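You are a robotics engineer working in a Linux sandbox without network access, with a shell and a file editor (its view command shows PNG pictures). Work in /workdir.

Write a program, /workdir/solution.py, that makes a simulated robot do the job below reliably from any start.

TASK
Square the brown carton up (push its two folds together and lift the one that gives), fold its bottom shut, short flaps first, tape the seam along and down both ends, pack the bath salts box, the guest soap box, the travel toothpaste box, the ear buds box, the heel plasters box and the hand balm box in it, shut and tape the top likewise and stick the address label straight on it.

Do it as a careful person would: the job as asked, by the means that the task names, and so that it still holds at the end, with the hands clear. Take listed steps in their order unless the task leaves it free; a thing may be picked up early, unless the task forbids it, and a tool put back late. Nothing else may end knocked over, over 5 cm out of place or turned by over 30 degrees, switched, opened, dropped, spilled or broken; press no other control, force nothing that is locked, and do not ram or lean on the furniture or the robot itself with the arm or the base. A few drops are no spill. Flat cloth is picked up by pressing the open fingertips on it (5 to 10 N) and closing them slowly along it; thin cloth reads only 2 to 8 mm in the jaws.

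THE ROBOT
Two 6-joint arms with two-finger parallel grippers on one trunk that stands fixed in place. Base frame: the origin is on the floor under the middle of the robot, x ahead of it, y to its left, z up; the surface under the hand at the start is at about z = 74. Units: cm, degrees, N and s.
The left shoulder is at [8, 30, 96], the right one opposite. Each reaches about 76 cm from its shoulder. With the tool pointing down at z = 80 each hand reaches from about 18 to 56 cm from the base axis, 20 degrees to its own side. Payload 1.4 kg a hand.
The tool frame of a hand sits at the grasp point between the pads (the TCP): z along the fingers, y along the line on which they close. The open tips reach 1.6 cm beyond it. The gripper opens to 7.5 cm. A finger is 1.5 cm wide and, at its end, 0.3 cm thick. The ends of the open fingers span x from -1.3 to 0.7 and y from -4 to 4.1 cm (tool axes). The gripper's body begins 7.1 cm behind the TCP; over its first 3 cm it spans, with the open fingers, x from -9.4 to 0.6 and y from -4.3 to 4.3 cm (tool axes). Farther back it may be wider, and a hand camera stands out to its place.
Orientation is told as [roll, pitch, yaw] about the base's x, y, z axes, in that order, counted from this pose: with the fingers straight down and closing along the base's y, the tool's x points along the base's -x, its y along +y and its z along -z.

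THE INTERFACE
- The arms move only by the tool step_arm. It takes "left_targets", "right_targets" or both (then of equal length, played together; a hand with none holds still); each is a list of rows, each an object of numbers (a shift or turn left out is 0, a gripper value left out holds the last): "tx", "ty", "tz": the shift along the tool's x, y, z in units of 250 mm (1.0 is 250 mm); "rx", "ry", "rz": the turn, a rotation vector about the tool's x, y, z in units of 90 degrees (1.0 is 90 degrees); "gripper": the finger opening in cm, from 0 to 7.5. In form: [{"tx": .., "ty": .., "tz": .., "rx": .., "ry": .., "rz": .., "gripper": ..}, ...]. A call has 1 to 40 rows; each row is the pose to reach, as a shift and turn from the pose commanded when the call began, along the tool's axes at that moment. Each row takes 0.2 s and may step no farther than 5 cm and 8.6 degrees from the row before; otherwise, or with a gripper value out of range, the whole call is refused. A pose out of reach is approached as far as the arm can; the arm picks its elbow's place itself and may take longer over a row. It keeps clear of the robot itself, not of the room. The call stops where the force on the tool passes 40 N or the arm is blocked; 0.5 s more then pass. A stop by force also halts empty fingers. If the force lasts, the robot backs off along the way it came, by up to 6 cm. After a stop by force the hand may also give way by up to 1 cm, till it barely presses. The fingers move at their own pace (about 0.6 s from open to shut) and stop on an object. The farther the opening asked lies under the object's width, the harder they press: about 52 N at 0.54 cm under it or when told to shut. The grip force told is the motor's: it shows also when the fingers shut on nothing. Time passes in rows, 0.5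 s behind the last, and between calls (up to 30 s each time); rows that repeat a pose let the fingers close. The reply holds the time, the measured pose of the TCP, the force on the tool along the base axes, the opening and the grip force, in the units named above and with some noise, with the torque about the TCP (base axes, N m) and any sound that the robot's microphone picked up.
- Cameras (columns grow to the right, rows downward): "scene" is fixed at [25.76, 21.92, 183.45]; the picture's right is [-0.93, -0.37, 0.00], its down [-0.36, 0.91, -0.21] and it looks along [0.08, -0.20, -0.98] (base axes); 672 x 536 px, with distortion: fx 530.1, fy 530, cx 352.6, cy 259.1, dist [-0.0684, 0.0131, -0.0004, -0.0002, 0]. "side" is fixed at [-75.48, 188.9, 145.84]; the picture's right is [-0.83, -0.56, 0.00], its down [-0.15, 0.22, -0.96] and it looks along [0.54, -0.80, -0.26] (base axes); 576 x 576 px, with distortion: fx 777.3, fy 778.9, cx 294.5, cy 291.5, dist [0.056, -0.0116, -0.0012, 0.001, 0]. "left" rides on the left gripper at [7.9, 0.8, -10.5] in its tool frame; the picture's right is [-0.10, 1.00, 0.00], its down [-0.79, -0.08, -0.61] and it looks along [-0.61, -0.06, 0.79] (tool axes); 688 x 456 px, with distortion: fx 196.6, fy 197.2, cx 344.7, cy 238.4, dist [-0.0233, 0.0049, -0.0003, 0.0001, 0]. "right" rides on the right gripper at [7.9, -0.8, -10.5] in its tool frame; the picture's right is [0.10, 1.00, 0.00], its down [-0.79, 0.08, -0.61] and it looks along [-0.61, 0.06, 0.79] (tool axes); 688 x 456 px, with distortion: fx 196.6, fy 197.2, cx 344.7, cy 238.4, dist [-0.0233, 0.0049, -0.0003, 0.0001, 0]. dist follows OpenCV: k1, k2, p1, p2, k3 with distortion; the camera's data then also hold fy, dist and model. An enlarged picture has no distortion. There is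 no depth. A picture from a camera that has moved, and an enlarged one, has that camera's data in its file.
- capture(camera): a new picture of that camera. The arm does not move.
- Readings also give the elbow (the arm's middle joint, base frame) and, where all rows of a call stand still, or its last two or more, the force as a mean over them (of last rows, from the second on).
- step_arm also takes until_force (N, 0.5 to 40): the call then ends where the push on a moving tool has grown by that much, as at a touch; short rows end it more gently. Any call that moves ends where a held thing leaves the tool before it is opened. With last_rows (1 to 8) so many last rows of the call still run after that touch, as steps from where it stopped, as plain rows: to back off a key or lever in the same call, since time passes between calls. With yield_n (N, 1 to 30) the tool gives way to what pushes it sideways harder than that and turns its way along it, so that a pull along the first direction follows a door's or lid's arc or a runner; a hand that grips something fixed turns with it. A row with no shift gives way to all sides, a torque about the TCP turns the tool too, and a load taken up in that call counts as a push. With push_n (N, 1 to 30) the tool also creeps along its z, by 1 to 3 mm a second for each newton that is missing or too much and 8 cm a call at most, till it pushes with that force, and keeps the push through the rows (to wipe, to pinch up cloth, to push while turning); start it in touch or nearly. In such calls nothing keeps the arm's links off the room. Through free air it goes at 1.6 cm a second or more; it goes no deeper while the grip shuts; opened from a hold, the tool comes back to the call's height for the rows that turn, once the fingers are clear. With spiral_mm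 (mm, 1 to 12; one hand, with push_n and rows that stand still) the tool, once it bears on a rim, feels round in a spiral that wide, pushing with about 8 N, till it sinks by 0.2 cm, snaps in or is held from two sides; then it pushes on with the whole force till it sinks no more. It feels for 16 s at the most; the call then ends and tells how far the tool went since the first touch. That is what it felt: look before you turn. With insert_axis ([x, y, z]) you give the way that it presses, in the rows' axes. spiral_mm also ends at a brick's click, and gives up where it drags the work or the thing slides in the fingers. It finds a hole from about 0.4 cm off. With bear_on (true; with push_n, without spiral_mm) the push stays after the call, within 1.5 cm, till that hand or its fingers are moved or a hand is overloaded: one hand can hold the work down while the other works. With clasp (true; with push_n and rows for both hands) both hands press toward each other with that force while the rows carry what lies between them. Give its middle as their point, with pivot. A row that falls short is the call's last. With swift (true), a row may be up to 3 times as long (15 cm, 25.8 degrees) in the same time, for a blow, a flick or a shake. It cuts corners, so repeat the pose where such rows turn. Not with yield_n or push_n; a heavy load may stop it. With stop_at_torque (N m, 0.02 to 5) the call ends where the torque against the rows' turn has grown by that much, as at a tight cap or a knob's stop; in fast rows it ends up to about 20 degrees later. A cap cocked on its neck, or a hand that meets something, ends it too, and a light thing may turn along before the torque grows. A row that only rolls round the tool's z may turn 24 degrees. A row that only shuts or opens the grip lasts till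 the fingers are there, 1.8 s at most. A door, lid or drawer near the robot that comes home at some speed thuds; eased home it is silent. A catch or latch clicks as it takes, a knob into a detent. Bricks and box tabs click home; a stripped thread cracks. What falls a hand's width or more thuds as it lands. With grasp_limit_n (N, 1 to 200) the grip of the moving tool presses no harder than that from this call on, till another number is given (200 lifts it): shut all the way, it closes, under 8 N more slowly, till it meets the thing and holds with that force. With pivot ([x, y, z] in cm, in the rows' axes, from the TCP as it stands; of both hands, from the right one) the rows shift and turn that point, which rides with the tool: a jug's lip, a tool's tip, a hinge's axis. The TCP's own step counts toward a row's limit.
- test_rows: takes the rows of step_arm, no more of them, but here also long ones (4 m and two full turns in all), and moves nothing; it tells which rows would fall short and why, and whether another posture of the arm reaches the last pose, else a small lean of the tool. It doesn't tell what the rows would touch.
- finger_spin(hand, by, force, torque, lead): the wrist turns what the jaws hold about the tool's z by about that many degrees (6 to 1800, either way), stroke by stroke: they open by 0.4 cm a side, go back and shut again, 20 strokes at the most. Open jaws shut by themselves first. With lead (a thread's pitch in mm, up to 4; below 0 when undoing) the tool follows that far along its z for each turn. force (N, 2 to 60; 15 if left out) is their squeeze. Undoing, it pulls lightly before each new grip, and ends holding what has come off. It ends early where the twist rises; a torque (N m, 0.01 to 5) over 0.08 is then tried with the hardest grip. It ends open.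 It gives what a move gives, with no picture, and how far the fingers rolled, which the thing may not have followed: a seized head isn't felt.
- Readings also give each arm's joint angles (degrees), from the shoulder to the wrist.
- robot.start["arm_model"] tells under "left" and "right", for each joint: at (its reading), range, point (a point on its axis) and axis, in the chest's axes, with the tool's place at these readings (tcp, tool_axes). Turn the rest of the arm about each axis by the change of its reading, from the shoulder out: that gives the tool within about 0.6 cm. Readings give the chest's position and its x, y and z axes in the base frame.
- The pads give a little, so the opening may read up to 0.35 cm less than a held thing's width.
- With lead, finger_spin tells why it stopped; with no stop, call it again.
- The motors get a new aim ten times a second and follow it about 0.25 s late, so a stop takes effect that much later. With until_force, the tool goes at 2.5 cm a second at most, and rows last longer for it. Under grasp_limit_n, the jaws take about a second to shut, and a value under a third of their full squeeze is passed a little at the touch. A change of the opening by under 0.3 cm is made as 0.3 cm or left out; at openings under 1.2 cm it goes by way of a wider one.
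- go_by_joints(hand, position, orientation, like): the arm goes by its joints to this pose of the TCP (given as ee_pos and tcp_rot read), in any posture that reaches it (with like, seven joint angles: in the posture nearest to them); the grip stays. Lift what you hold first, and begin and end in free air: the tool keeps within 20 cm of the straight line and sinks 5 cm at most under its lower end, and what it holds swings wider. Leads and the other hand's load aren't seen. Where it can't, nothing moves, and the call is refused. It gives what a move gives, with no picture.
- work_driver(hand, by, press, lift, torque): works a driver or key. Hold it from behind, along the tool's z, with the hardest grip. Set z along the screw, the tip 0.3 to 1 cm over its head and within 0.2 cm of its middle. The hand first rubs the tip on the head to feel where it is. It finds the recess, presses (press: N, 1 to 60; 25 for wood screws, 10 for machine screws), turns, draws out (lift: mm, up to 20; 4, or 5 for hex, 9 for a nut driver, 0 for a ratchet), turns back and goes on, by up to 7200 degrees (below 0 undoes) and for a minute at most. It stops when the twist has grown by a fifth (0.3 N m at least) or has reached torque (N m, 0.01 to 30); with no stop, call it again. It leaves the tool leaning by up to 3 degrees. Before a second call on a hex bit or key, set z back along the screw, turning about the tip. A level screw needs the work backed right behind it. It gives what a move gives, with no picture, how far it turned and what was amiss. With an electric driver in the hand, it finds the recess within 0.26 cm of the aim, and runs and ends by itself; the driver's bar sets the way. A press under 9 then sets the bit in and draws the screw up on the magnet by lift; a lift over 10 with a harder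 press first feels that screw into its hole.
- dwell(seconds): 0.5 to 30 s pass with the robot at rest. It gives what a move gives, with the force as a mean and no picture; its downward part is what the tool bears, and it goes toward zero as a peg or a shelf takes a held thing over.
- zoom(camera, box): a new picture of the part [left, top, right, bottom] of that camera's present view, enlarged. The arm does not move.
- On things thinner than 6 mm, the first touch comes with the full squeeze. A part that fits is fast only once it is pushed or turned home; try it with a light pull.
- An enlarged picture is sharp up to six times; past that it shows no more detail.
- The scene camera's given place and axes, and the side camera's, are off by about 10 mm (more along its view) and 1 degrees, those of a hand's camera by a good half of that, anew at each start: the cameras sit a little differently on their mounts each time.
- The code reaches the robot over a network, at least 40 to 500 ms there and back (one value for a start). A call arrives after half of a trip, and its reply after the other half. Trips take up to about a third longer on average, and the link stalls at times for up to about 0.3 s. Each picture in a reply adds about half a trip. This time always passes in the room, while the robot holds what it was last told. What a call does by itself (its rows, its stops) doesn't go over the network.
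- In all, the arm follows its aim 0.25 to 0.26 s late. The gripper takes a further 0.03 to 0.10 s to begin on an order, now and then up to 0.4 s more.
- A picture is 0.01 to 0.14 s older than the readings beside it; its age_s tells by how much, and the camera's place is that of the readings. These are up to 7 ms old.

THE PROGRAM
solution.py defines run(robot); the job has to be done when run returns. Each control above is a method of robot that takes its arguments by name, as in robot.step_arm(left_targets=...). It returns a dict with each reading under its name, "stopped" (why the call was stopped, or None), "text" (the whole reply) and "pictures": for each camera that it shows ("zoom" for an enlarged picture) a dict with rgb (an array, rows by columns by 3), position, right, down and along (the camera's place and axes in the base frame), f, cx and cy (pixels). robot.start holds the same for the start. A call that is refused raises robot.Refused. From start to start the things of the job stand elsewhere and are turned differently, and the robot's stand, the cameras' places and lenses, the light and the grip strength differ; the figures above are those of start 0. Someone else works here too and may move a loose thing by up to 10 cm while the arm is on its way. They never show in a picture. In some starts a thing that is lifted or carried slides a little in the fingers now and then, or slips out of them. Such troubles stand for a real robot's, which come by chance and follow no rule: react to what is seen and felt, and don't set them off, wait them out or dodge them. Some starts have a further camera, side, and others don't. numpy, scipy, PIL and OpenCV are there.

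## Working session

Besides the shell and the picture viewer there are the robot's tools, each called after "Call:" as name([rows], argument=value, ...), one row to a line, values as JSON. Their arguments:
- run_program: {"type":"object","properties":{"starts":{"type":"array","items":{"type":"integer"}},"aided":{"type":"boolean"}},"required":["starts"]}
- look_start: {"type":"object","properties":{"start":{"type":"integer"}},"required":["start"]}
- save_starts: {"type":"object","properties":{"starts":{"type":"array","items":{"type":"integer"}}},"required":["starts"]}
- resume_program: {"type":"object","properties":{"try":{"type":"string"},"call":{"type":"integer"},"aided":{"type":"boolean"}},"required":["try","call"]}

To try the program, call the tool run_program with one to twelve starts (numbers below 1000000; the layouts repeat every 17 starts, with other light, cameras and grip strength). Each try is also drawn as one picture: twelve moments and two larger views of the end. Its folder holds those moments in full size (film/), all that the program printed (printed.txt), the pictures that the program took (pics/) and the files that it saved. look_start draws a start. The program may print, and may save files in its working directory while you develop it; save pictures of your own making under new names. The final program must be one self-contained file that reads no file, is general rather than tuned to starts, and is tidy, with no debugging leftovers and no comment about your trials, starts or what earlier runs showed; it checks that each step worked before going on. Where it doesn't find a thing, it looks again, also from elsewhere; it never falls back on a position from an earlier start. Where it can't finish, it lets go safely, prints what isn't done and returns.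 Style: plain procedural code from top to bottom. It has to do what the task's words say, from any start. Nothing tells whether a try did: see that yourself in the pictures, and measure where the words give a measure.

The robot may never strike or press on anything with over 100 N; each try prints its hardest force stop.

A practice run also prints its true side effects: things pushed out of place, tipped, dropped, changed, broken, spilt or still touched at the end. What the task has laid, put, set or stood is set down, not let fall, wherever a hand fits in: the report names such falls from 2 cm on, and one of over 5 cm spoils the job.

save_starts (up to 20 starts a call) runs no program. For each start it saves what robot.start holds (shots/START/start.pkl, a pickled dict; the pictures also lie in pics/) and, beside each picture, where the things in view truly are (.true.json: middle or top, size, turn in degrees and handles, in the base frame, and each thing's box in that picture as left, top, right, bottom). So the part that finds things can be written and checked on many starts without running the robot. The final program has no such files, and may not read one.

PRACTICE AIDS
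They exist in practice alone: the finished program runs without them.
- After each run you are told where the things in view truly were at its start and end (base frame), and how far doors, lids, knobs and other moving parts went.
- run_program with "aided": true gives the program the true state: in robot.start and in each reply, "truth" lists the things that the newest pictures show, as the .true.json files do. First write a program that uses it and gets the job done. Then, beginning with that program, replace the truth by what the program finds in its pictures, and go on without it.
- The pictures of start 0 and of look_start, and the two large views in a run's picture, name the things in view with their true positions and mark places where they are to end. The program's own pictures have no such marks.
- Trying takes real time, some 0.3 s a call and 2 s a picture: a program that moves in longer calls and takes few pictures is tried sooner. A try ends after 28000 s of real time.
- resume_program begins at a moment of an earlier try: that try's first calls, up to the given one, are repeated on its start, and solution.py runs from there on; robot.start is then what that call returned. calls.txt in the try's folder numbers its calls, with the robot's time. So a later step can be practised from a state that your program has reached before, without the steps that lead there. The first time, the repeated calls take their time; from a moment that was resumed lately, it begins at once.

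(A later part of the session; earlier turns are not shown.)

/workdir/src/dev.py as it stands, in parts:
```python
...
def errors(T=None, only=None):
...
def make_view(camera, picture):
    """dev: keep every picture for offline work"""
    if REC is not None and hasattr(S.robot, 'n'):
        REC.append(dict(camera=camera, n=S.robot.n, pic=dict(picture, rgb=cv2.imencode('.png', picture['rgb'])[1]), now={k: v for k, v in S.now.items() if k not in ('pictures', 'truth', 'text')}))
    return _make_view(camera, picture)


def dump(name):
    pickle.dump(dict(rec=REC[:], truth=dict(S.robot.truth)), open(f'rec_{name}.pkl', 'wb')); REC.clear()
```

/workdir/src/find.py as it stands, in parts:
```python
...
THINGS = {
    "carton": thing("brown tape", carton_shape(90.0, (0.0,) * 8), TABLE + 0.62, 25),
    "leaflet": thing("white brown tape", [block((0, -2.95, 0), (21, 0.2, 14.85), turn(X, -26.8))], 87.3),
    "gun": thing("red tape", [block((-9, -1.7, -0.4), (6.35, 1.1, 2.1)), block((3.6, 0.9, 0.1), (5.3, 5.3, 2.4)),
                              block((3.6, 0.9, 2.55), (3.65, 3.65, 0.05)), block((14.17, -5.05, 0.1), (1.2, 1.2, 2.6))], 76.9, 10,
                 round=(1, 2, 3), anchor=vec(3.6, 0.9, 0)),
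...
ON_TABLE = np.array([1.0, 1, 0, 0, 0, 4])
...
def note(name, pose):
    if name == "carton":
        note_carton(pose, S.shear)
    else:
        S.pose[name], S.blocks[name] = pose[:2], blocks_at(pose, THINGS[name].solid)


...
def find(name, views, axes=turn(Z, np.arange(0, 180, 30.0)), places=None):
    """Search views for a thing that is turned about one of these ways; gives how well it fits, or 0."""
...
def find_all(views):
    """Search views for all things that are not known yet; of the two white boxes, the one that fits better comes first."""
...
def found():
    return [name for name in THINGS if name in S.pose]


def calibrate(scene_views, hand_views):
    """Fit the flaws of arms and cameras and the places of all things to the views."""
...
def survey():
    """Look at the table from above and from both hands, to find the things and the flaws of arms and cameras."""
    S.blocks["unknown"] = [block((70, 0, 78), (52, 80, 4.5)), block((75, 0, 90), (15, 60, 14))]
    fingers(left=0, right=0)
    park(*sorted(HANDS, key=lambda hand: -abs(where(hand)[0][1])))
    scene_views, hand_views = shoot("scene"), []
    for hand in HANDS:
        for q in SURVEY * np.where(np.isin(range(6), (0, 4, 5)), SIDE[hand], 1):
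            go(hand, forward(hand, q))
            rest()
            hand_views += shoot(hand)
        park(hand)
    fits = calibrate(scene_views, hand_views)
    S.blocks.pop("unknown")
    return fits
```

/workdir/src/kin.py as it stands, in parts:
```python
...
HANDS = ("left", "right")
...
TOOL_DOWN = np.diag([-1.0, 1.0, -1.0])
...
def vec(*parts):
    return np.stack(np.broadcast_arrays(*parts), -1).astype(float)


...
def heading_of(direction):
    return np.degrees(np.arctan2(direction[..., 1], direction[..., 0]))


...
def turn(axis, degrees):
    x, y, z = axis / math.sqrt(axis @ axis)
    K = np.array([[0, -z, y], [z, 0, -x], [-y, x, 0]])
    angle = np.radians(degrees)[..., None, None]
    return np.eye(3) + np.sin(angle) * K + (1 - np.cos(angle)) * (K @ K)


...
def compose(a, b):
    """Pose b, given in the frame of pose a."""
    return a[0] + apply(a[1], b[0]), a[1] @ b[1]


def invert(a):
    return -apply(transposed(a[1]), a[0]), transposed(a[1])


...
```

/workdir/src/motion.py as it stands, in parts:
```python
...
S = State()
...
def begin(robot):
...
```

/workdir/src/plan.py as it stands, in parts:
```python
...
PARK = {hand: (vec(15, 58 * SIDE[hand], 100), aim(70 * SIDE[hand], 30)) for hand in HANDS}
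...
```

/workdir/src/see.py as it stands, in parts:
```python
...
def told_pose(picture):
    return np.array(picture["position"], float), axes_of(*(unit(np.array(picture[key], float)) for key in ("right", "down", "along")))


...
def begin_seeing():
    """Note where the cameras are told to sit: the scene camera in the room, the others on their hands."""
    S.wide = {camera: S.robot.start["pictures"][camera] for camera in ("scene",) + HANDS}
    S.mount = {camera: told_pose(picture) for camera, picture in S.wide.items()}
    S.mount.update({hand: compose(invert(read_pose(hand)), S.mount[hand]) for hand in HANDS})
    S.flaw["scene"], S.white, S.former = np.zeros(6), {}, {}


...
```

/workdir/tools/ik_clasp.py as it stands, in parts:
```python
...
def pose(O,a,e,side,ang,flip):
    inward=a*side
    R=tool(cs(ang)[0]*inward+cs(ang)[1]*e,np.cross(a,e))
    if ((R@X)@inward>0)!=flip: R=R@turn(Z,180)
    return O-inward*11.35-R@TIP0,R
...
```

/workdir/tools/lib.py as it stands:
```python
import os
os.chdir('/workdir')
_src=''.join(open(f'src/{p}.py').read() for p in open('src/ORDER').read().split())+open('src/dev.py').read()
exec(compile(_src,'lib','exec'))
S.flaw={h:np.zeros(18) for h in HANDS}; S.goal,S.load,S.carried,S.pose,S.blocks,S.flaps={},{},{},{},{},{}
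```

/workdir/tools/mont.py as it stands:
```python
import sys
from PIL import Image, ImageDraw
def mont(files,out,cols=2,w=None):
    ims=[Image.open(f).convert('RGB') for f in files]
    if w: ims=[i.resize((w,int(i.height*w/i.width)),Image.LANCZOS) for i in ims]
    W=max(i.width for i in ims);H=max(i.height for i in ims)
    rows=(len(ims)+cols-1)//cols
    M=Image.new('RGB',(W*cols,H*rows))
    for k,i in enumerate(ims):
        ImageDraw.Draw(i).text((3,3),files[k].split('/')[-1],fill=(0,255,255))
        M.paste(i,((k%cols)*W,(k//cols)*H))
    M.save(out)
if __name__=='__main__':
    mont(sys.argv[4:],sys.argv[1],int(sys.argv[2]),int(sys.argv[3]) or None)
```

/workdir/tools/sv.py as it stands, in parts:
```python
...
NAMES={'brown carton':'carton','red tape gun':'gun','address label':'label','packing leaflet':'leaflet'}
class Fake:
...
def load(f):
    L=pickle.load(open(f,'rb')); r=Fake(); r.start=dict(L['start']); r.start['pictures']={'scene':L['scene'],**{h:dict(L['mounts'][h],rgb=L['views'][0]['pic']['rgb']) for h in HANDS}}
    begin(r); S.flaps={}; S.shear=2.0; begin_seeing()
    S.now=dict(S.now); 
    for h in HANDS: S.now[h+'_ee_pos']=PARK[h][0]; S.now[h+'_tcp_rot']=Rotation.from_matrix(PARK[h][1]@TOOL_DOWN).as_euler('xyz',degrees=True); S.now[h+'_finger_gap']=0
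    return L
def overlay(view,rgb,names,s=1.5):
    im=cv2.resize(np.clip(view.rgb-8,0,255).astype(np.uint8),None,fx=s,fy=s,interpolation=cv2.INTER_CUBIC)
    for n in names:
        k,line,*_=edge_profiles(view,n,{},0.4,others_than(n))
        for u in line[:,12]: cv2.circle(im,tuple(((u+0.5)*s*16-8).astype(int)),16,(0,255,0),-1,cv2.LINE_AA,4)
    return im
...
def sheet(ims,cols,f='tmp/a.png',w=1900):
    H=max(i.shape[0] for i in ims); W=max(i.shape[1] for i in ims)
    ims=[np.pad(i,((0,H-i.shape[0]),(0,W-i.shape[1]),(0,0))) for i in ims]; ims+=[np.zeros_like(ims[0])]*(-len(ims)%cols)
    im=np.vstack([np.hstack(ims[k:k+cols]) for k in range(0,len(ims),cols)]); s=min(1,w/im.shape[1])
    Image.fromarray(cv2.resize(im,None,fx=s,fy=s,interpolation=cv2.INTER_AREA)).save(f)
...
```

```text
truly, at the end (base frame, cm): brown carton middle [40.7, -9.2, 74.2], turned -97.0 degrees; bath salts box middle [35.6, 24.6, 76.0], turned 100.0 degrees; brown carton inside top [36.3, -8.6, 81.8], turned -97.0 degrees; guest soap box middle [64.8, 3.6, 75.5], turned -128.0 degrees; travel toothpaste box middle [42.5, 38.5, 75.4], turned 46.0 degrees; ear buds box middle [59.1, -33.4, 75.9], turned -145.0 degrees; heel plasters box middle [36.3, 8.7, 75.2], turned 22.0 degrees; hand balm box middle [32.0, -40.3, 76.0], turned -104.0 degrees; address label middle [58.5, 24.9, 81.5], turned -98.0 degrees; brown carton right bottom flap middle [29.9, -26.4, 74.4], turned to -0.0 degrees (shut 90.0, open 0.0)
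truly, parts that move: brown carton left bottom flap turns from 90 (shut) to 0 (open) degrees: 0 at the start, 0 to 0 on the way, 0 at the end; brown carton back bottom flap turns from 90 (shut) to 0 (open) degrees: 0 at the start, 0 to 0 on the way, 0 at the end; brown carton front bottom flap turns from 90 (shut) to 0 (open) degrees: 0 at the start, 0 to 0 on the way, 0 at the end; brown carton back wall turns from 90 (shut) to 0 (open) degrees: 178 at the start, 178 to 178 on the way, 178 at the end; brown carton right bottom flap turns from 90 (shut) to 0 (open) degrees: -0 at the start, -0 to -0 on the way, -0 at the end; brown carton left wall turns from 90 (shut) to 0 (open) degrees: 2 at the start, 2 to 2 on the way, 2 at the end; brown carton back top flap turns from 90 (shut) to 0 (open) degrees: 0 at the start, 0 to 0 on the way, 0 at the end; brown carton left top flap turns from 90 (shut) to 0 (open) degrees: 0 at the start, 0 to 0 on the way, 0 at the end
Traceback (most recent call last):
  File "solution.py", line 2085, in run
    main()
    ~~~~^^
  File "solution.py", line 2075, in main
    t=time.time(); begin_seeing(); q=survey()
                                     ~~~~~~^^
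  File "solution.py", line 1112, in survey
    fits = calibrate(scene_views, hand_views)
  File "solution.py", line 1097, in calibrate
    return snap_to_edges(views, found(), {**FLAW_SPREAD, **{name: 3 * ON_TABLE for name in found()}}, (1.2, 1.0, 0.8, 0.6, 0.5, 0.35, 0.35))
  File "solution.py", line 949, in snap_to_edges
    errors = np.concatenate([np.hypot(EDGE_ERROR, PIXEL_ERROR / match[3]) for match in matches.values()])
ValueError: need at least one array to concatenate
== checkpoint end at call 65 t=187.2

start 11: the program ran to its end; ended at 200 s after 65 calls; force stops 0; side effects: none; picture: runs/078_start11/film.png
truly, at the start (base frame, cm): brown carton middle [35.5, 11.6, 74.2], turned -84.0 degrees; bath salts box middle [33.5, 51.9, 76.0], turned 146.0 degrees; brown carton inside top [31.0, 11.1, 81.8], turned -84.0 degrees; guest soap box middle [32.4, 29.2, 75.5], turned 80.0 degrees; travel toothpaste box middle [34.2, 39.9, 75.4], turned 15.0 degrees; ear buds box middle [57.7, 4.2, 75.9], turned -167.0 degrees; heel plasters box middle [56.2, 21.4, 75.2], turned 22.0 degrees; hand balm box middle [26.8, -19.7, 76.0], turned 92.0 degrees; address label middle [50.1, 34.9, 81.5], turned -89.0 degrees; brown carton back bottom flap middle [28.3, -4.3, 75.1], turned to 0.0 degrees (shut 90.0, open 0.0); brown carton back wall middle [37.2, -3.3, 75.1], turned to 178.0 degrees (shut 90.0, open 0.0); brown carton front bottom flap middle [26.6, 10.6, 74.2], turned to 0.0 degrees (shut 90.0, open 0.0); brown carton left bottom flap middle [26.6, 14.1, 74.8], turned to 0.0 degrees (shut 90.0, open 0.0); brown carton left wall middle [35.1, 15.1, 74.8], turned to 2.0 degrees (shut 90.0, open 0.0); brown carton back top flap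 middle [46.0, -2.3, 75.1], turned to 0.0 degrees (shut 90.0, open 0.0); label feeder middle [52.7, 34.9, 77.7], turned -89.0 degrees
truly, at the end (base frame, cm): brown carton middle [35.5, 11.6, 74.2], turned -84.0 degrees; bath salts box middle [33.5, 51.9, 76.0], turned 146.0 degrees; brown carton inside top [31.0, 11.1, 81.8], turned -84.0 degrees; guest soap box middle [32.4, 29.2, 75.5], turned 80.0 degrees; travel toothpaste box middle [34.2, 39.9, 75.4], turned 15.0 degrees; ear buds box middle [57.7, 4.2, 75.9], turned -167.0 degrees; heel plasters box middle [56.2, 21.4, 75.2], turned 22.0 degrees; hand balm box middle [26.8, -19.7, 76.0], turned 92.0 degrees; address label middle [50.1, 34.9, 81.5], turned -89.0 degrees; red tape gun middle [44.6, -35.9, 76.9], turned 21.0 degrees
truly, parts that move: brown carton back bottom flap turns from 90 (shut) to 0 (open) degrees: 0 at the start, 0 to 0 on the way, 0 at the end; brown carton back wall turns from 90 (shut) to 0 (open) degrees: 178 at the start, 178 to 178 on the way, 178 at the end; brown carton front bottom flap turns from 90 (shut) to 0 (open) degrees: 0 at the start, 0 to 0 on the way, 0 at the end; brown carton left bottom flap turns from 90 (shut) to 0 (open) degrees: 0 at the start, 0 to 0 on the way, 0 at the end; brown carton left wall turns from 90 (shut) to 0 (open) degrees: 2 at the start, 2 to 2 on the way, 2 at the end; brown carton back top flap turns from 90 (shut) to 0 (open) degrees: 0 at the start, 0 to 0 on the way, 0 at the end; brown carton front top flap turns from 90 (shut) to 0 (open) degrees: 0 at the start, 0 to 0 on the way, 0 at the end; brown carton left top flap turns from 90 (shut) to 0 (open) degrees: 0 at the start, 0 to 0 on the way, 0 at the end
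Traceback (most recent call last):
  File "solution.py", line 2085, in run
    main()
    ~~~~^^
  File "solution.py", line 2075, in main
    t=time.time(); begin_seeing(); q=survey()
                                     ~~~~~~^^
  File "solution.py", line 1112, in survey
    fits = calibrate(scene_views, hand_views)
  File "solution.py", line 1093, in calibrate
    snap_to_edges(views, found(), {**FLAW_SPREAD, **{name: 3 * ON_TABLE for name in found()}}, (2.0, 1.6, 1.2, 0.8, 0.5))
    ~~~~~~~~~~~~~^^^^^^^^^^^^^^^^^^^^^^^^^^^^^^^^^^^^^^^^^^^^^^^^^^^^^^^^^^^^^^^^^^^^^^^^^^^^^^^^^^^^^^^^^^^^^^^^^^^^^^^^
  File "solution.py", line 949, in snap_to_edges
    errors = np.concatenate([np.hypot(EDGE_ERROR, PIXEL_ERROR / match[3]) for match in matches.values()])
ValueError: need at least one array to concatenate
== checkpoint end at call 65 t=200.0

start 13: the program ran to its end; ended at 198 s after 65 calls; force stops 0; side effects: none; picture: runs/078_start13/film.png
truly, at the start (base frame, cm): brown carton middle [39.3, -1.3, 74.2], turned -77.0 degrees; bath salts box middle [36.5, 36.9, 76.0], turned -139.0 degrees; brown carton inside top [34.9, -2.3, 81.8], turned -77.0 degrees; guest soap box middle [45.5, 24.9, 75.5], turned 130.0 degrees; travel toothpaste box middle [65.3, 3.5, 75.4], turned -91.0 degrees; ear buds box middle [66.1, -13.7, 75.9], turned -32.0 degrees; heel plasters box middle [52.5, 38.8, 75.2], turned 90.0 degrees; hand balm box middle [47.6, -33.8, 76.0], turned -98.0 degrees; address label middle [66.6, 25.9, 81.5], turned -119.0 degrees; brown carton back bottom flap middle [34.1, -17.9, 75.1], turned to 0.0 degrees (shut 90.0, open 0.0); brown carton front bottom flap middle [30.6, -3.4, 74.2], turned to 0.0 degrees (shut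 90.0, open 0.0); brown carton left bottom flap middle [30.2, 0.2, 74.8], turned to 0.0 degrees (shut 90.0, open 0.0); brown carton back wall middle [42.7, -15.9, 75.1], turned to 178.0 degrees (shut 90.0, open 0.0); brown carton right bottom flap middle [35.3, -21.3, 74.4], turned to -0.0 degrees (shut 90.0, open 0.0); brown carton left wall middle [38.5, 2.1, 74.8], turned to 2.0 degrees (shut 90.0, open 0.0); brown carton right wall middle [43.6, -19.3, 74.4], turned to 2.0 degrees (shut 90.0, open 0.0)
truly, at the end (base frame, cm): brown carton middle [39.3, -1.3, 74.2], turned -77.0 degrees; bath salts box middle [36.5, 36.9, 76.0], turned -139.0 degrees; brown carton inside top [34.9, -2.3, 81.8], turned -77.0 degrees; guest soap box middle [45.5, 24.9, 75.5], turned 130.0 degrees; travel toothpaste box middle [65.3, 3.5, 75.4], turned -91.0 degrees; ear buds box middle [66.1, -13.7, 75.9], turned -32.0 degrees; heel plasters box middle [52.5, 38.8, 75.2], turned 90.0 degrees; hand balm box middle [47.6, -33.8, 76.0], turned -98.0 degrees; address label middle [66.6, 25.9, 81.5], turned -119.0 degrees
truly, parts that move: brown carton back bottom flap turns from 90 (shut) to 0 (open) degrees: 0 at the start, 0 to 0 on the way, 0 at the end; brown carton front bottom flap turns from 90 (shut) to 0 (open) degrees: 0 at the start, 0 to 0 on the way, 0 at the end; brown carton left bottom flap turns from 90 (shut) to 0 (open) degrees: 0 at the start, 0 to 0 on the way, 0 at the end; brown carton back wall turns from 90 (shut) to 0 (open) degrees: 178 at the start, 178 to 178 on the way, 178 at the end; brown carton right bottom flap turns from 90 (shut) to 0 (open) degrees: -0 at the start, -0 to -0 on the way, -0 at the end; brown carton left wall turns from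 90 (shut) to 0 (open) degrees: 2 at the start, 2 to 2 on the way, 2 at the end; brown carton right wall turns from 90 (shut) to 0 (open) degrees: 2 at the start, 2 to 2 on the way, 2 at the end; brown carton left top flap turns from 90 (shut) to 0 (open) degrees: 0 at the start, 0 to 0 on the way, 0 at the end
Traceback (most recent call last):
  File "solution.py", line 2085, in run
    main()
    ~~~~^^
  File "solution.py", line 2075, in main
    t=time.time(); begin_seeing(); q=survey()
                                     ~~~~~~^^
  File "solution.py", line 1112, in survey
    fits = calibrate(scene_views, hand_views)
  File "solution.py", line 1097, in calibrate
    return snap_to_edges(views, found(), {**FLAW_SPREAD, **{name: 3 * ON_TABLE for name in found()}}, (1.2, 1.0, 0.8, 0.6, 0.5, 0.35, 0.35))
  File "solution.py", line 949, in snap_to_edges
    errors = np.concatenate([np.hypot(EDGE_ERROR, PIXEL_ERROR / match[3]) for match in matches.values()])
ValueError: need at least one array to concatenate
== checkpoint end at call 65 t=198.2

start 15: the program ran to its end; ended at 183 s after 65 calls; force stops 0; side effects: none; picture: runs/078_start15/film.png
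truly, at the start (base frame, cm): brown carton middle [43.4, 7.9, 74.2], turned -93.0 degrees; bath salts box middle [34.0, 47.4, 76.0], turned 15.0 degrees; brown carton inside top [38.9, 8.2, 81.8], turned -93.0 degrees; guest soap box middle [42.6, 27.7, 75.5], turned -23.0 degrees; travel toothpaste box middle [54.3, 49.5, 75.4], turned -22.0 degrees; ear buds box middle [67.0, -2.9, 75.9], turned -99.0 degrees; heel plasters box middle [42.6, 38.6, 75.2], turned 9.0 degrees; hand balm box middle [62.5, -12.2, 76.0], turned -179.0 degrees; address label middle [56.1, 34.1, 81.5], turned -115.0 degrees; brown carton back bottom flap middle [33.7, -6.6, 75.1], turned to 0.0 degrees (shut 90.0, open 0.0); brown carton right bottom flap middle [33.9, -10.1, 74.4], turned to -0.0 degrees (shut 90.0, open 0.0); brown carton front bottom flap middle [34.5, 8.4, 74.2], turned to 0.0 degrees (shut 90.0, open 0.0); brown carton back wall middle [42.6, -7.0, 75.1], turned to 178.0 degrees (shut 90.0, open 0.0); brown carton left bottom flap middle [35.1, 11.9, 74.8], turned to 0.0 degrees (shut 90.0, open 0.0); brown carton left wall middle [43.6, 11.4, 74.8], turned to 2.0 degrees (shut 90.0, open 0.0); brown carton back top flap middle [51.5, -7.5, 75.1], turned to 0.0 degrees (shut 90.0, open 0.0)
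truly, at the end (base frame, cm): brown carton middle [43.4, 7.9, 74.2], turned -93.0 degrees; bath salts box middle [34.0, 47.4, 76.0], turned 15.0 degrees; brown carton inside top [38.9, 8.2, 81.8], turned -93.0 degrees; guest soap box middle [42.6, 27.7, 75.5], turned -23.0 degrees; travel toothpaste box middle [54.3, 49.5, 75.4], turned -22.0 degrees; ear buds box middle [67.0, -2.9, 75.9], turned -99.0 degrees; heel plasters box middle [42.6, 38.6, 75.2], turned 9.0 degrees; hand balm box middle [62.5, -12.2, 76.0], turned -179.0 degrees; address label middle [56.1, 34.1, 81.5], turned -115.0 degrees; red tape gun middle [46.1, -42.0, 76.9], turned 0.0 degrees
truly, parts that move: brown carton back bottom flap turns from 90 (shut) to 0 (open) degrees: 0 at the start, 0 to 0 on the way, 0 at the end; brown carton right bottom flap turns from 90 (shut) to 0 (open) degrees: -0 at the start, -0 to -0 on the way, -0 at the end; brown carton front bottom flap turns from 90 (shut) to 0 (open) degrees: 0 at the start, 0 to 0 on the way, 0 at the end; brown carton back wall turns from 90 (shut) to 0 (open) degrees: 178 at the start, 178 to 178 on the way, 178 at the end; brown carton left bottom flap turns from 90 (shut) to 0 (open) degrees: 0 at the start, 0 to 0 on the way, 0 at the end; brown carton left wall turns from 90 (shut) to 0 (open) degrees: 2 at the start, 2 to 2 on the way, 2 at the end; brown carton back top flap turns from 90 (shut) to 0 (open) degrees: 0 at the start, 0 to 0 on the way, 0 at the end; brown carton left top flap turns from 90 (shut) to 0 (open) degrees: 0 at the start, 0 to 0 on the way, 0 at the end
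Traceback (most recent call last):
  File "solution.py", line 2085, in run
    main()
    ~~~~^^
  File "solution.py", line 2075, in main
    t=time.time(); begin_seeing(); q=survey()
                                     ~~~~~~^^
  File "solution.py", line 1112, in survey
    fits = calibrate(scene_views, hand_views)
  File "solution.py", line 1093, in calibrate
    snap_to_edges(views, found(), {**FLAW_SPREAD, **{name: 3 * ON_TABLE for name in found()}}, (2.0, 1.6, 1.2, 0.8, 0.5))
    ~~~~~~~~~~~~~^^^^^^^^^^^^^^^^^^^^^^^^^^^^^^^^^^^^^^^^^^^^^^^^^^^^^^^^^^^^^^^^^^^^^^^^^^^^^^^^^^^^^^^^^^^^^^^^^^^^^^^^
  File "solution.py", line 949, in snap_to_edges
    errors = np.concatenate([np.hypot(EDGE_ERROR, PIXEL_ERROR / match[3]) for match in matches.values()])
ValueError: need at least one array to concatenate
== checkpoint end at call 65 t=182.5

start 16: the program ran to its end; ended at 196 s after 65 calls; force stops 0; side effects: none; picture: runs/078_start16/film.png
truly, at the start (base frame, cm): brown carton middle [36.6, 10.4, 74.2], turned -105.0 degrees; bath salts box middle [34.6, 58.5, 76.0], turned 52.0 degrees; brown carton inside top [32.3, 11.6, 81.8], turned -105.0 degrees; guest soap box middle [25.4, 31.3, 75.5], turned -176.0 degrees; travel toothpaste box middle [51.7, 30.1, 75.4], turned -143.0 degrees; ear buds box middle [52.4, -9.7, 75.9], turned -122.0 degrees; heel plasters box middle [28.2, 44.5, 75.2], turned -124.0 degrees; hand balm box middle [24.6, -22.5, 76.0], turned 33.0 degrees; address label middle [44.9, 44.3, 81.5], turned -85.0 degrees; brown carton back bottom flap middle [24.1, -1.7, 75.1], turned to 0.0 degrees (shut 90.0, open 0.0); brown carton back wall middle [32.7, -4.0, 75.1], turned to 178.0 degrees (shut 90.0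, open 0.0); label feeder middle [47.5, 44.5, 77.7], turned -85.0 degrees; brown carton front bottom flap middle [28.0, 12.8, 74.2], turned to 0.0 degrees (shut 90.0, open 0.0); brown carton back top flap middle [41.2, -6.3, 75.1], turned to 0.0 degrees (shut 90.0, open 0.0); brown carton left bottom flap middle [29.3, 16.0, 74.8], turned to 0.0 degrees (shut 90.0, open 0.0); brown carton left wall middle [37.5, 13.8, 74.8], turned to 2.0 degrees (shut 90.0, open 0.0)
truly, at the end (base frame, cm): brown carton middle [36.6, 10.4, 74.2], turned -105.0 degrees; bath salts box middle [34.6, 58.5, 76.0], turned 52.0 degrees; brown carton inside top [32.3, 11.6, 81.8], turned -105.0 degrees; guest soap box middle [25.4, 31.3, 75.5], turned -176.0 degrees; travel toothpaste box middle [51.7, 30.1, 75.4], turned -143.0 degrees; ear buds box middle [52.4, -9.7, 75.9], turned -122.0 degrees; heel plasters box middle [28.2, 44.5, 75.2], turned -124.0 degrees; hand balm box middle [24.6, -22.5, 76.0], turned 33.0 degrees; address label middle [44.9, 44.3, 81.5], turned -85.0 degrees; label feeder middle [47.5, 44.5, 77.7], turned -85.0 degrees; red tape gun middle [42.8, -36.1, 76.9], turned 8.0 degrees
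truly, parts that move: brown carton back bottom flap turns from 90 (shut) to 0 (open) degrees: 0 at the start, 0 to 0 on the way, 0 at the end; brown carton back wall turns from 90 (shut) to 0 (open) degrees: 178 at the start, 178 to 178 on the way, 178 at the end; brown carton front bottom flap turns from 90 (shut) to 0 (open) degrees: 0 at the start, 0 to 0 on the way, 0 at the end; brown carton back top flap turns from 90 (shut) to 0 (open) degrees: 0 at the start, 0 to 0 on the way, 0 at the end; brown carton left bottom flap turns from 90 (shut) to 0 (open) degrees: 0 at the start, 0 to 0 on the way, 0 at the end; brown carton left wall turns from 90 (shut) to 0 (open) degrees: 2 at the start, 2 to 2 on the way, 2 at the end; brown carton front top flap turns from 90 (shut) to 0 (open) degrees: 0 at the start, 0 to 0 on the way, 0 at the end; brown carton left top flap turns from 90 (shut) to 0 (open) degrees: 0 at the start, 0 to 0 on the way, 0 at the end
Traceback (most recent call last):
  File "solution.py", line 2085, in run
    main()
    ~~~~^^
  File "solution.py", line 2075, in main
    t=time.time(); begin_seeing(); q=survey()
                                     ~~~~~~^^
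  File "solution.py", line 1112, in survey
    fits = calibrate(scene_views, hand_views)
  File "solution.py", line 1093, in calibrate
    snap_to_edges(views, found(), {**FLAW_SPREAD, **{name: 3 * ON_TABLE for name in found()}}, (2.0, 1.6, 1.2, 0.8, 0.5))
    ~~~~~~~~~~~~~^^^^^^^^^^^^^^^^^^^^^^^^^^^^^^^^^^^^^^^^^^^^^^^^^^^^^^^^^^^^^^^^^^^^^^^^^^^^^^^^^^^^^^^^^^^^^^^^^^^^^^^^
  File "solution.py", line 949, in snap_to_edges
    errors = np.concatenate([np.hypot(EDGE_ERROR, PIXEL_ERROR / match[3]) for match in matches.values()])
ValueError: need at least one array to concatenate
== checkpoint end at call 65 t=196.0
```

```bash
cd /workdir && python3 - <<'E'
s=open('src/find.py').read()
s=s.replace('''    fits = calibrate(scene_views, hand_views)
    S.blocks.pop("unknown")
    return fits
''','''    S.blocks.pop("unknown")
    return calibrate(scene_views, hand_views)
''')
open('src/find.py','w').write(s)
E
ls runs/078_start2/pics | tr '\n' ' '; cat runs/078_start2/pics/$(ls runs/078_start2/pics | grep json | sed -n 8p); head -c 600 runs/078_start2/calls.txt; du -sh runs; df -h . | tail -1
```

```text
000_left.json 000_left.png 000_right.json 000_right.png 000_scene.json 000_scene.png 000_side.json 000_side.png 006_scene.json 006_scene.png 011_left.json 011_left.png 018_left.json 018_left.png 023_left.json 023_left.png 027_left.json 027_left.png 031_left.json 031_left.png 036_left.json 036_left.png 040_left.json 040_left.png 045_left.json 045_left.png 052_right.json 052_right.png 058_right.json 058_right.png 063_right.json 063_right.png 067_right.json 067_right.png 070_right.json 070_right.png 075_right.json 075_right.png 079_right.json 079_right.png 084_right.json 084_right.png {"position": [25.93, 40.07, 92.95], "right": [0.3827, 0.4903, -0.783], "down": [0.6586, 0.4496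, 0.6034], "along": [0.6479, -0.7466, -0.1509], "f": 196.6, "cx": 344.7, "cy": 238.4, "fy": 197.2, "dist": [-0.0233, 0.0049, -0.0003, 0.0001, 0], "model": "radial", "age_s": 0.043}1 1.9 s step_arm
2 7.2 s step_arm
3 13.2 s step_arm
4 13.4 s capture
5 18.9 s step_arm
6 19.9 s step_arm
7 21.1 s dwell
8 21.2 s capture
9 30.3 s step_arm
10 36.2 s step_arm
11 37.0 s step_arm
12 38.2 s dwell
13 38.3 s capture
14 46.4 s step_arm
15 47.7 s step_arm
16 48.8 s dwell
17 49.0 s capture
18 55.4 s step_arm
19 56.6 s dwell
20 56.8 s capture
21 59.4 s step_arm
22 60.5 s dwell
23 60.7 s capture
24 69.3 s step_arm
25 72.3 s step_arm
26 73.5 s dwell
27 73.7 s capture
28 82.2 s step_arm
29 83.3 s dwell
30 83.5 s capture
31 92.2 s step_arm
32 93.6 s step_arm
33 94.8 s dwell
34 94.9 s captur1.3G	runs
/dev/vda        252G  3.0G   79G   4% /
```

```bash
cd /workdir && cat >> tools/sv.py <<'E'
import json
def read_pic(f):
    p=json.load(open(f[:-4]+'.json')); p['rgb']=np.array(Image.open(f).convert('RGB')); return p
def set_now(h,pose,g=0):
    S.now[h+'_ee_pos']=pose[0]; S.now[h+'_tcp_rot']=Rotation.from_matrix(pose[1]@TOOL_DOWN).as_euler('xyz',degrees=True); S.now[h+'_finger_gap']=g
def start_truth(n):
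    T={}
    for k in (n%17,n%17+17):
        for f in glob.glob(f'shots/{k}/pics/*.true.json'): T.update({t['name']:t for t in json.load(open(f))['things']})
    return T
def load_run(d):
    n=int(d.rstrip('/').split('start')[1]); r=Fake(); r.start=pickle.load(open(f'shots/{n}/start.pkl','rb')); begin(r); begin_seeing(); S.now=dict(S.now); sc,H=[],[]
    for f in sorted(glob.glob(d+'/pics/*.png')):
        k,cam=os.path.basename(f)[:-4].split('_')
        if k=='000' or len(H)==16: continue
        p=read_pic(f)
        for h in HANDS: set_now(h,compose(told_pose(p),invert(S.mount[h])) if h==cam else PARK[h])
        (sc if cam=='scene' else H).append(make_view(cam,p))
    return sc,H,start_truth(n)
E
cat > tmp/s16.py <<'E'
exec(open('/workdir/tools/sv.py').read())
for d in sys.argv[1:]:
    sc,H,T=load_run(d); t=time.time(); find_all(sc); first=[n[:5] for n in THINGS if n not in S.pose]; q=calibrate(sc,H)
    print(d[5:],round(time.time()-t),first,errors(T),'\n    ',' '.join(f"{k[:2]}{x*100:.0f}" for k,x in q.items()), S.pose.get('leaflet',[0])[0])
    pickle.dump((S.flaw,S.pose),open(f'tmp/cal_{d.split("start")[1]}.pkl','wb'))
E
(python3 tmp/s16.py runs/078_start{1,2,3,6,7,8} > tmp/o1 2>&1 &  python3 tmp/s16.py runs/078_start{9,11,13,15,16} runs/077_start5 >tmp/o2 2>&1; wait); cat tmp/o1 tmp/o2 | sed 's/  */ /g'
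```

```text
078_start1 16 ['leafl', 'trave'] bath 0.1,-0.0,-1|carto 0.1,-0.3,0|ear b 0.1,-0.1,-0|guest 0.1,-0.1,-0|hand 0.1,-0.3,-1|heel 0.1,-0.2,0|label -0.0,-0.1,0|trave 0.1,-0.1,0 
 ca92 le83 gu74 la96 he91 tr77 gu88 ba85 ha86 ea86 [88.19 -4.76 87.3 ]
078_start2 18 [] bath -0.0,-0.0,-1|carto -0.1,-0.2,0|ear b 0.1,-0.4,0|guest 0.0,-0.1,0|hand -0.1,-0.3,-0|heel 0.0,-0.1,0|label 0.0,-0.1,-1|trave 0.1,-0.2,-0 
 ca93 le88 gu80 la96 he91 tr77 gu92 ba82 ha92 ea83 [ 83.69 -14.76 87.3 ]
078_start3 17 [] bath 0.0,0.2,0|carto 0.1,0.2,-0|ear b 0.1,0.2,1|guest -0.0,0.2,1|hand 0.0,0.1,-1|heel 0.0,0.3,0|label 0.3,0.4,-0|trave 0.1,0.2,-0 
 ca93 le90 gu75 la92 he95 tr80 gu81 ba90 ha90 ea92 [86.95 -6.55 87.3 ]
078_start6 16 [] bath 0.2,0.0,-0|carto 0.0,-0.0,-0|ear b 0.1,-0.2,1|guest 0.1,-0.0,-0|hand -0.1,-0.2,0|heel 0.2,-0.1,-0|label 0.3,-0.0,-0|trave 0.2,-0.1,-1 
 ca92 le88 gu83 la96 he87 tr92 gu93 ba89 ha87 ea87 [92.07 -0.84 87.3 ]
078_start7 16 [] bath -0.2,0.6,-0|carto -0.0,0.3,0|ear b 0.1,0.3,1|guest -0.1,0.5,-1|gun 0.1,0.2,0|hand 0.0,0.3,1|heel -0.1,0.4,1|label -0.2,0.6,1|trave -0.1,0.4,0 
 ca95 le89 gu75 la93 he88 tr76 gu83 ba83 ha87 ea84 [80.48 0.42 87.3 ]
078_start8 15 ['trave'] bath 0.2,0.1,0|carto 0.1,0.1,-0|ear b 0.3,-0.1,-0|guest 0.2,0.3,0|hand 0.1,-0.1,0|heel 0.3,-0.0,-0|label 0.2,0.2,-0|trave 0.2,0.1,1 
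 ca92 le82 gu83 la93 he90 tr92 gu93 ba89 ha90 ea81 [ 88.38 -11.51 87.3 ]
078_start9 17 ['carto', 'leafl'] bath 0.5,0.7,2|carto 1.3,0.6,1|ear b 1.8,0.9,1|guest 1.2,1.2,1|hand MISSING|heel 0.9,0.6,1|label 0.6,1.3,2|trave 0.2,0.9,2 
 ca60 le65 gu66 la76 he74 tr67 gu59 ba72 ea63 [ 86.19 -13.5 87.3 ]
078_start11 16 [] bath 0.0,0.3,0|carto 0.0,0.1,1|ear b 0.0,0.2,-0|guest 0.0,0.2,-0|hand 0.2,0.1,0|heel 0.1,0.3,-0|label -0.1,0.2,1|trave MISSING 
 ca95 gu74 la94 he89 gu92 ba87 ha91 ea87 0
078_start13 16 [] bath MISSING|carto 0.2,-0.2,-0|ear b 0.2,-0.3,-0|guest 0.3,-0.0,-0|hand -0.0,-0.3,0|heel 0.5,-0.3,0|label 0.5,-0.2,-0|trave 0.3,-0.2,0 
 ca89 le82 gu77 la91 he73 tr74 gu87 ha84 ea87 [ 86.02 -16.07 87.3 ]
078_start15 16 [] bath MISSING|carto 0.1,0.1,-0|ear b 0.1,-0.0,-1|guest 0.2,0.2,-0|gun 0.1,-0.1,-0|hand 0.1,-0.1,1|heel 0.2,0.3,-0|label 0.3,0.1,-0|trave 0.3,0.2,-0 
 ca87 le80 gu74 la95 he86 tr80 gu88 ha84 ea84 [84.73 0.79 87.3 ]
078_start16 14 ['trave', 'guest', 'bath '] bath MISSING|carto 0.1,-0.1,-0|ear b 0.2,-0.2,-1|guest 0.1,-0.0,0|gun 0.1,-0.4,1|hand 0.1,-0.3,-0|heel 0.1,-0.0,-0|label 0.1,-0.0,-0|trave 0.2,-0.0,0 
 ca95 le83 gu76 la88 he85 tr91 gu87 ha92 ea89 [71.67 2.72 87.3 ]
Traceback (most recent call last):
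 File "/workdir/tmp/s16.py", line 3, in <module>
 sc,H,T=load_run(d); t=time.time(); find_all(sc); first=[n[:5] for n in THINGS if n not in S.pose]; q=calibrate(sc,H)
 ~~~~~~~~^^^
 File "<string>", line 72, in load_run
 File "lib", line 2066, in make_view
 File "lib", line 728, in make_view
KeyError: 'zoom'
```

```bash
cd /workdir && cat > tmp/s14.py <<'E'
exec(open('/workdir/tools/sv.py').read())
_q=quality_of; last=[None]
def quality_of(views,name):
    r=_q(views,name)
    if name[:4] in sys.argv[2:]:
        s=f"{len(views)} {name[:5]} {S.pose[name][0][:2].round(0)} {heading_of(S.pose[name][1][:,0]):.0f} q={r:.2f} e={E[0]:.2f}"
        if s!=last[0]: print(s)
        last[0]=s
    E[0]=0
    return r
_s=snap_to_edges; E=[0]
def snap_to_edges(views,names,*a):
    r=_s(views,names,*a); E[0]=r[names[0]]
    if len(names)>1: print(' '.join(f"{k[:2]}{x*100:.0f}" for k,x in r.items()))
    return r
sc,H,T=load_run(f'runs/078_start{sys.argv[1]}'); calibrate(sc,H)
print([(k,t['centre'],t['yaw']) for k,t in T.items() if NAMES.get(k,k)[:4] in sys.argv[2:]])
E
(python3 tmp/s14.py 9 cart | head -9 > tmp/o1 &  python3 tmp/s14.py 11 leaf | tail -10 >tmp/o2; wait); cat tmp/o1 tmp/o2;  python3 tmp/s14.py 13 bath | tail -12; python3 tools/mont.py tmp/a.png 3 630 runs/078_start{9,11,13}/pics/00[1-9]_scene.png
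```

```text
1 carto [ 43. -16.] -96 q=0.84 e=0.00
1 carto [ 42. -16.] -96 q=0.83 e=0.42
1 carto [ 42. -16.] -97 q=0.85 e=0.00
1 carto [ 42. -16.] -96 q=0.82 e=0.39
1 carto [ 42. -16.] -97 q=0.85 e=0.00
1 carto [ 42. -16.] -96 q=0.82 e=0.39
1 carto [ 43. -16.] -96 q=0.84 e=0.00
1 carto [ 42. -16.] -96 q=0.83 e=0.42
gu69 la74 he72 tr35 gu59 ba71 ha61 ea70
1 leafl [77.  8.] -91 q=0.60 e=0.79
1 leafl [91.  9.] -92 q=0.35 e=0.00
1 leafl [91.  9.] -92 q=0.33 e=0.43
ca93 le86 gu75 la94 he90 tr88 gu93 ba91 ha90 ea88
17 leafl [83. 18.] -94 q=0.12 e=0.93
17 leafl [84. 10.] -80 q=0.12 e=0.00
17 leafl [83. 33.] -90 q=0.08 e=0.00
17 leafl [68. 33.] -82 q=0.08 e=0.00
ca95 gu74 la94 he89 gu92 ba87 ha91 ea87
[]
17 bath  [36. 38.] 92 q=0.31 e=0.00
17 bath  [36. 38.] 88 q=0.29 e=0.26
17 bath  [37. 37.] 46 q=0.34 e=0.00
17 bath  [37. 37.] 49 q=0.34 e=0.33
17 bath  [37. 37.] 22 q=0.36 e=0.00
17 bath  [37. 37.] 17 q=0.33 e=0.32
17 bath  [37. 37.] 42 q=0.35 e=0.00
17 bath  [37. 38.] 47 q=0.35 e=0.31
17 bath  [36. 38.] 92 q=0.31 e=0.00
17 bath  [36. 38.] 88 q=0.29 e=0.26
ca89 le82 gu77 la91 he73 tr74 gu87 ha84 ea87
[('bath salts box', [36.5, 36.9, 76.0], -139.0)]
```

View /workdir/tmp/a.png

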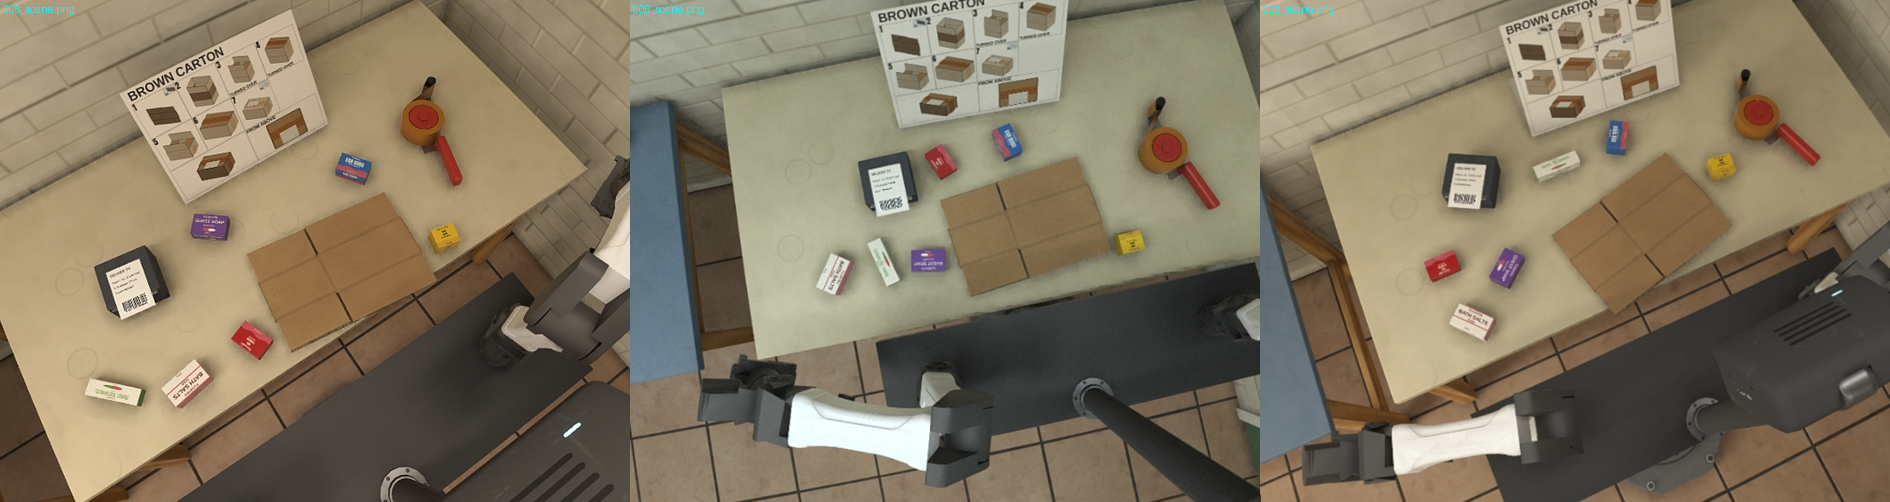

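```bash
cd /workdir && cat > tmp/s17.py <<'E'
exec(open('/workdir/tools/sv.py').read())
sc,H,T=load_run('runs/078_start13'); S.flaw,P=pickle.load(open('tmp/cal_13.pkl','rb'))
for n,p in P.items(): note(n,p)
n='bath salts box'; note(n,(vec(36.8,36.8,76),turn(Z,41)))
print(S.flaw['left'].round(1)); print([round(snap_to_edges([v],[n],{n:1e-3*ON_TABLE},(0.35,))[n],2) for v in sc+H])
sheet([overlay(x,None,found(),0.7) for x in H[:8]],4)
E
python3 tmp/s17.py
```

```text
[ 0.5  0.2 -0.5 -0.7  2.1 -0.4  0.3 -0.7  1.3 -0.4  0.1 -0.   0.1  0.1 -0.2  0.3 -0.6  0. ]
[0.83, 0.14, 0.0, 0.38, 0.58, 0.43, 0.45, 0.0, 0.0, 0.8, 0.59, 0.7, 0.0, 0.57, 0.0, 0.0, 0.54]
```

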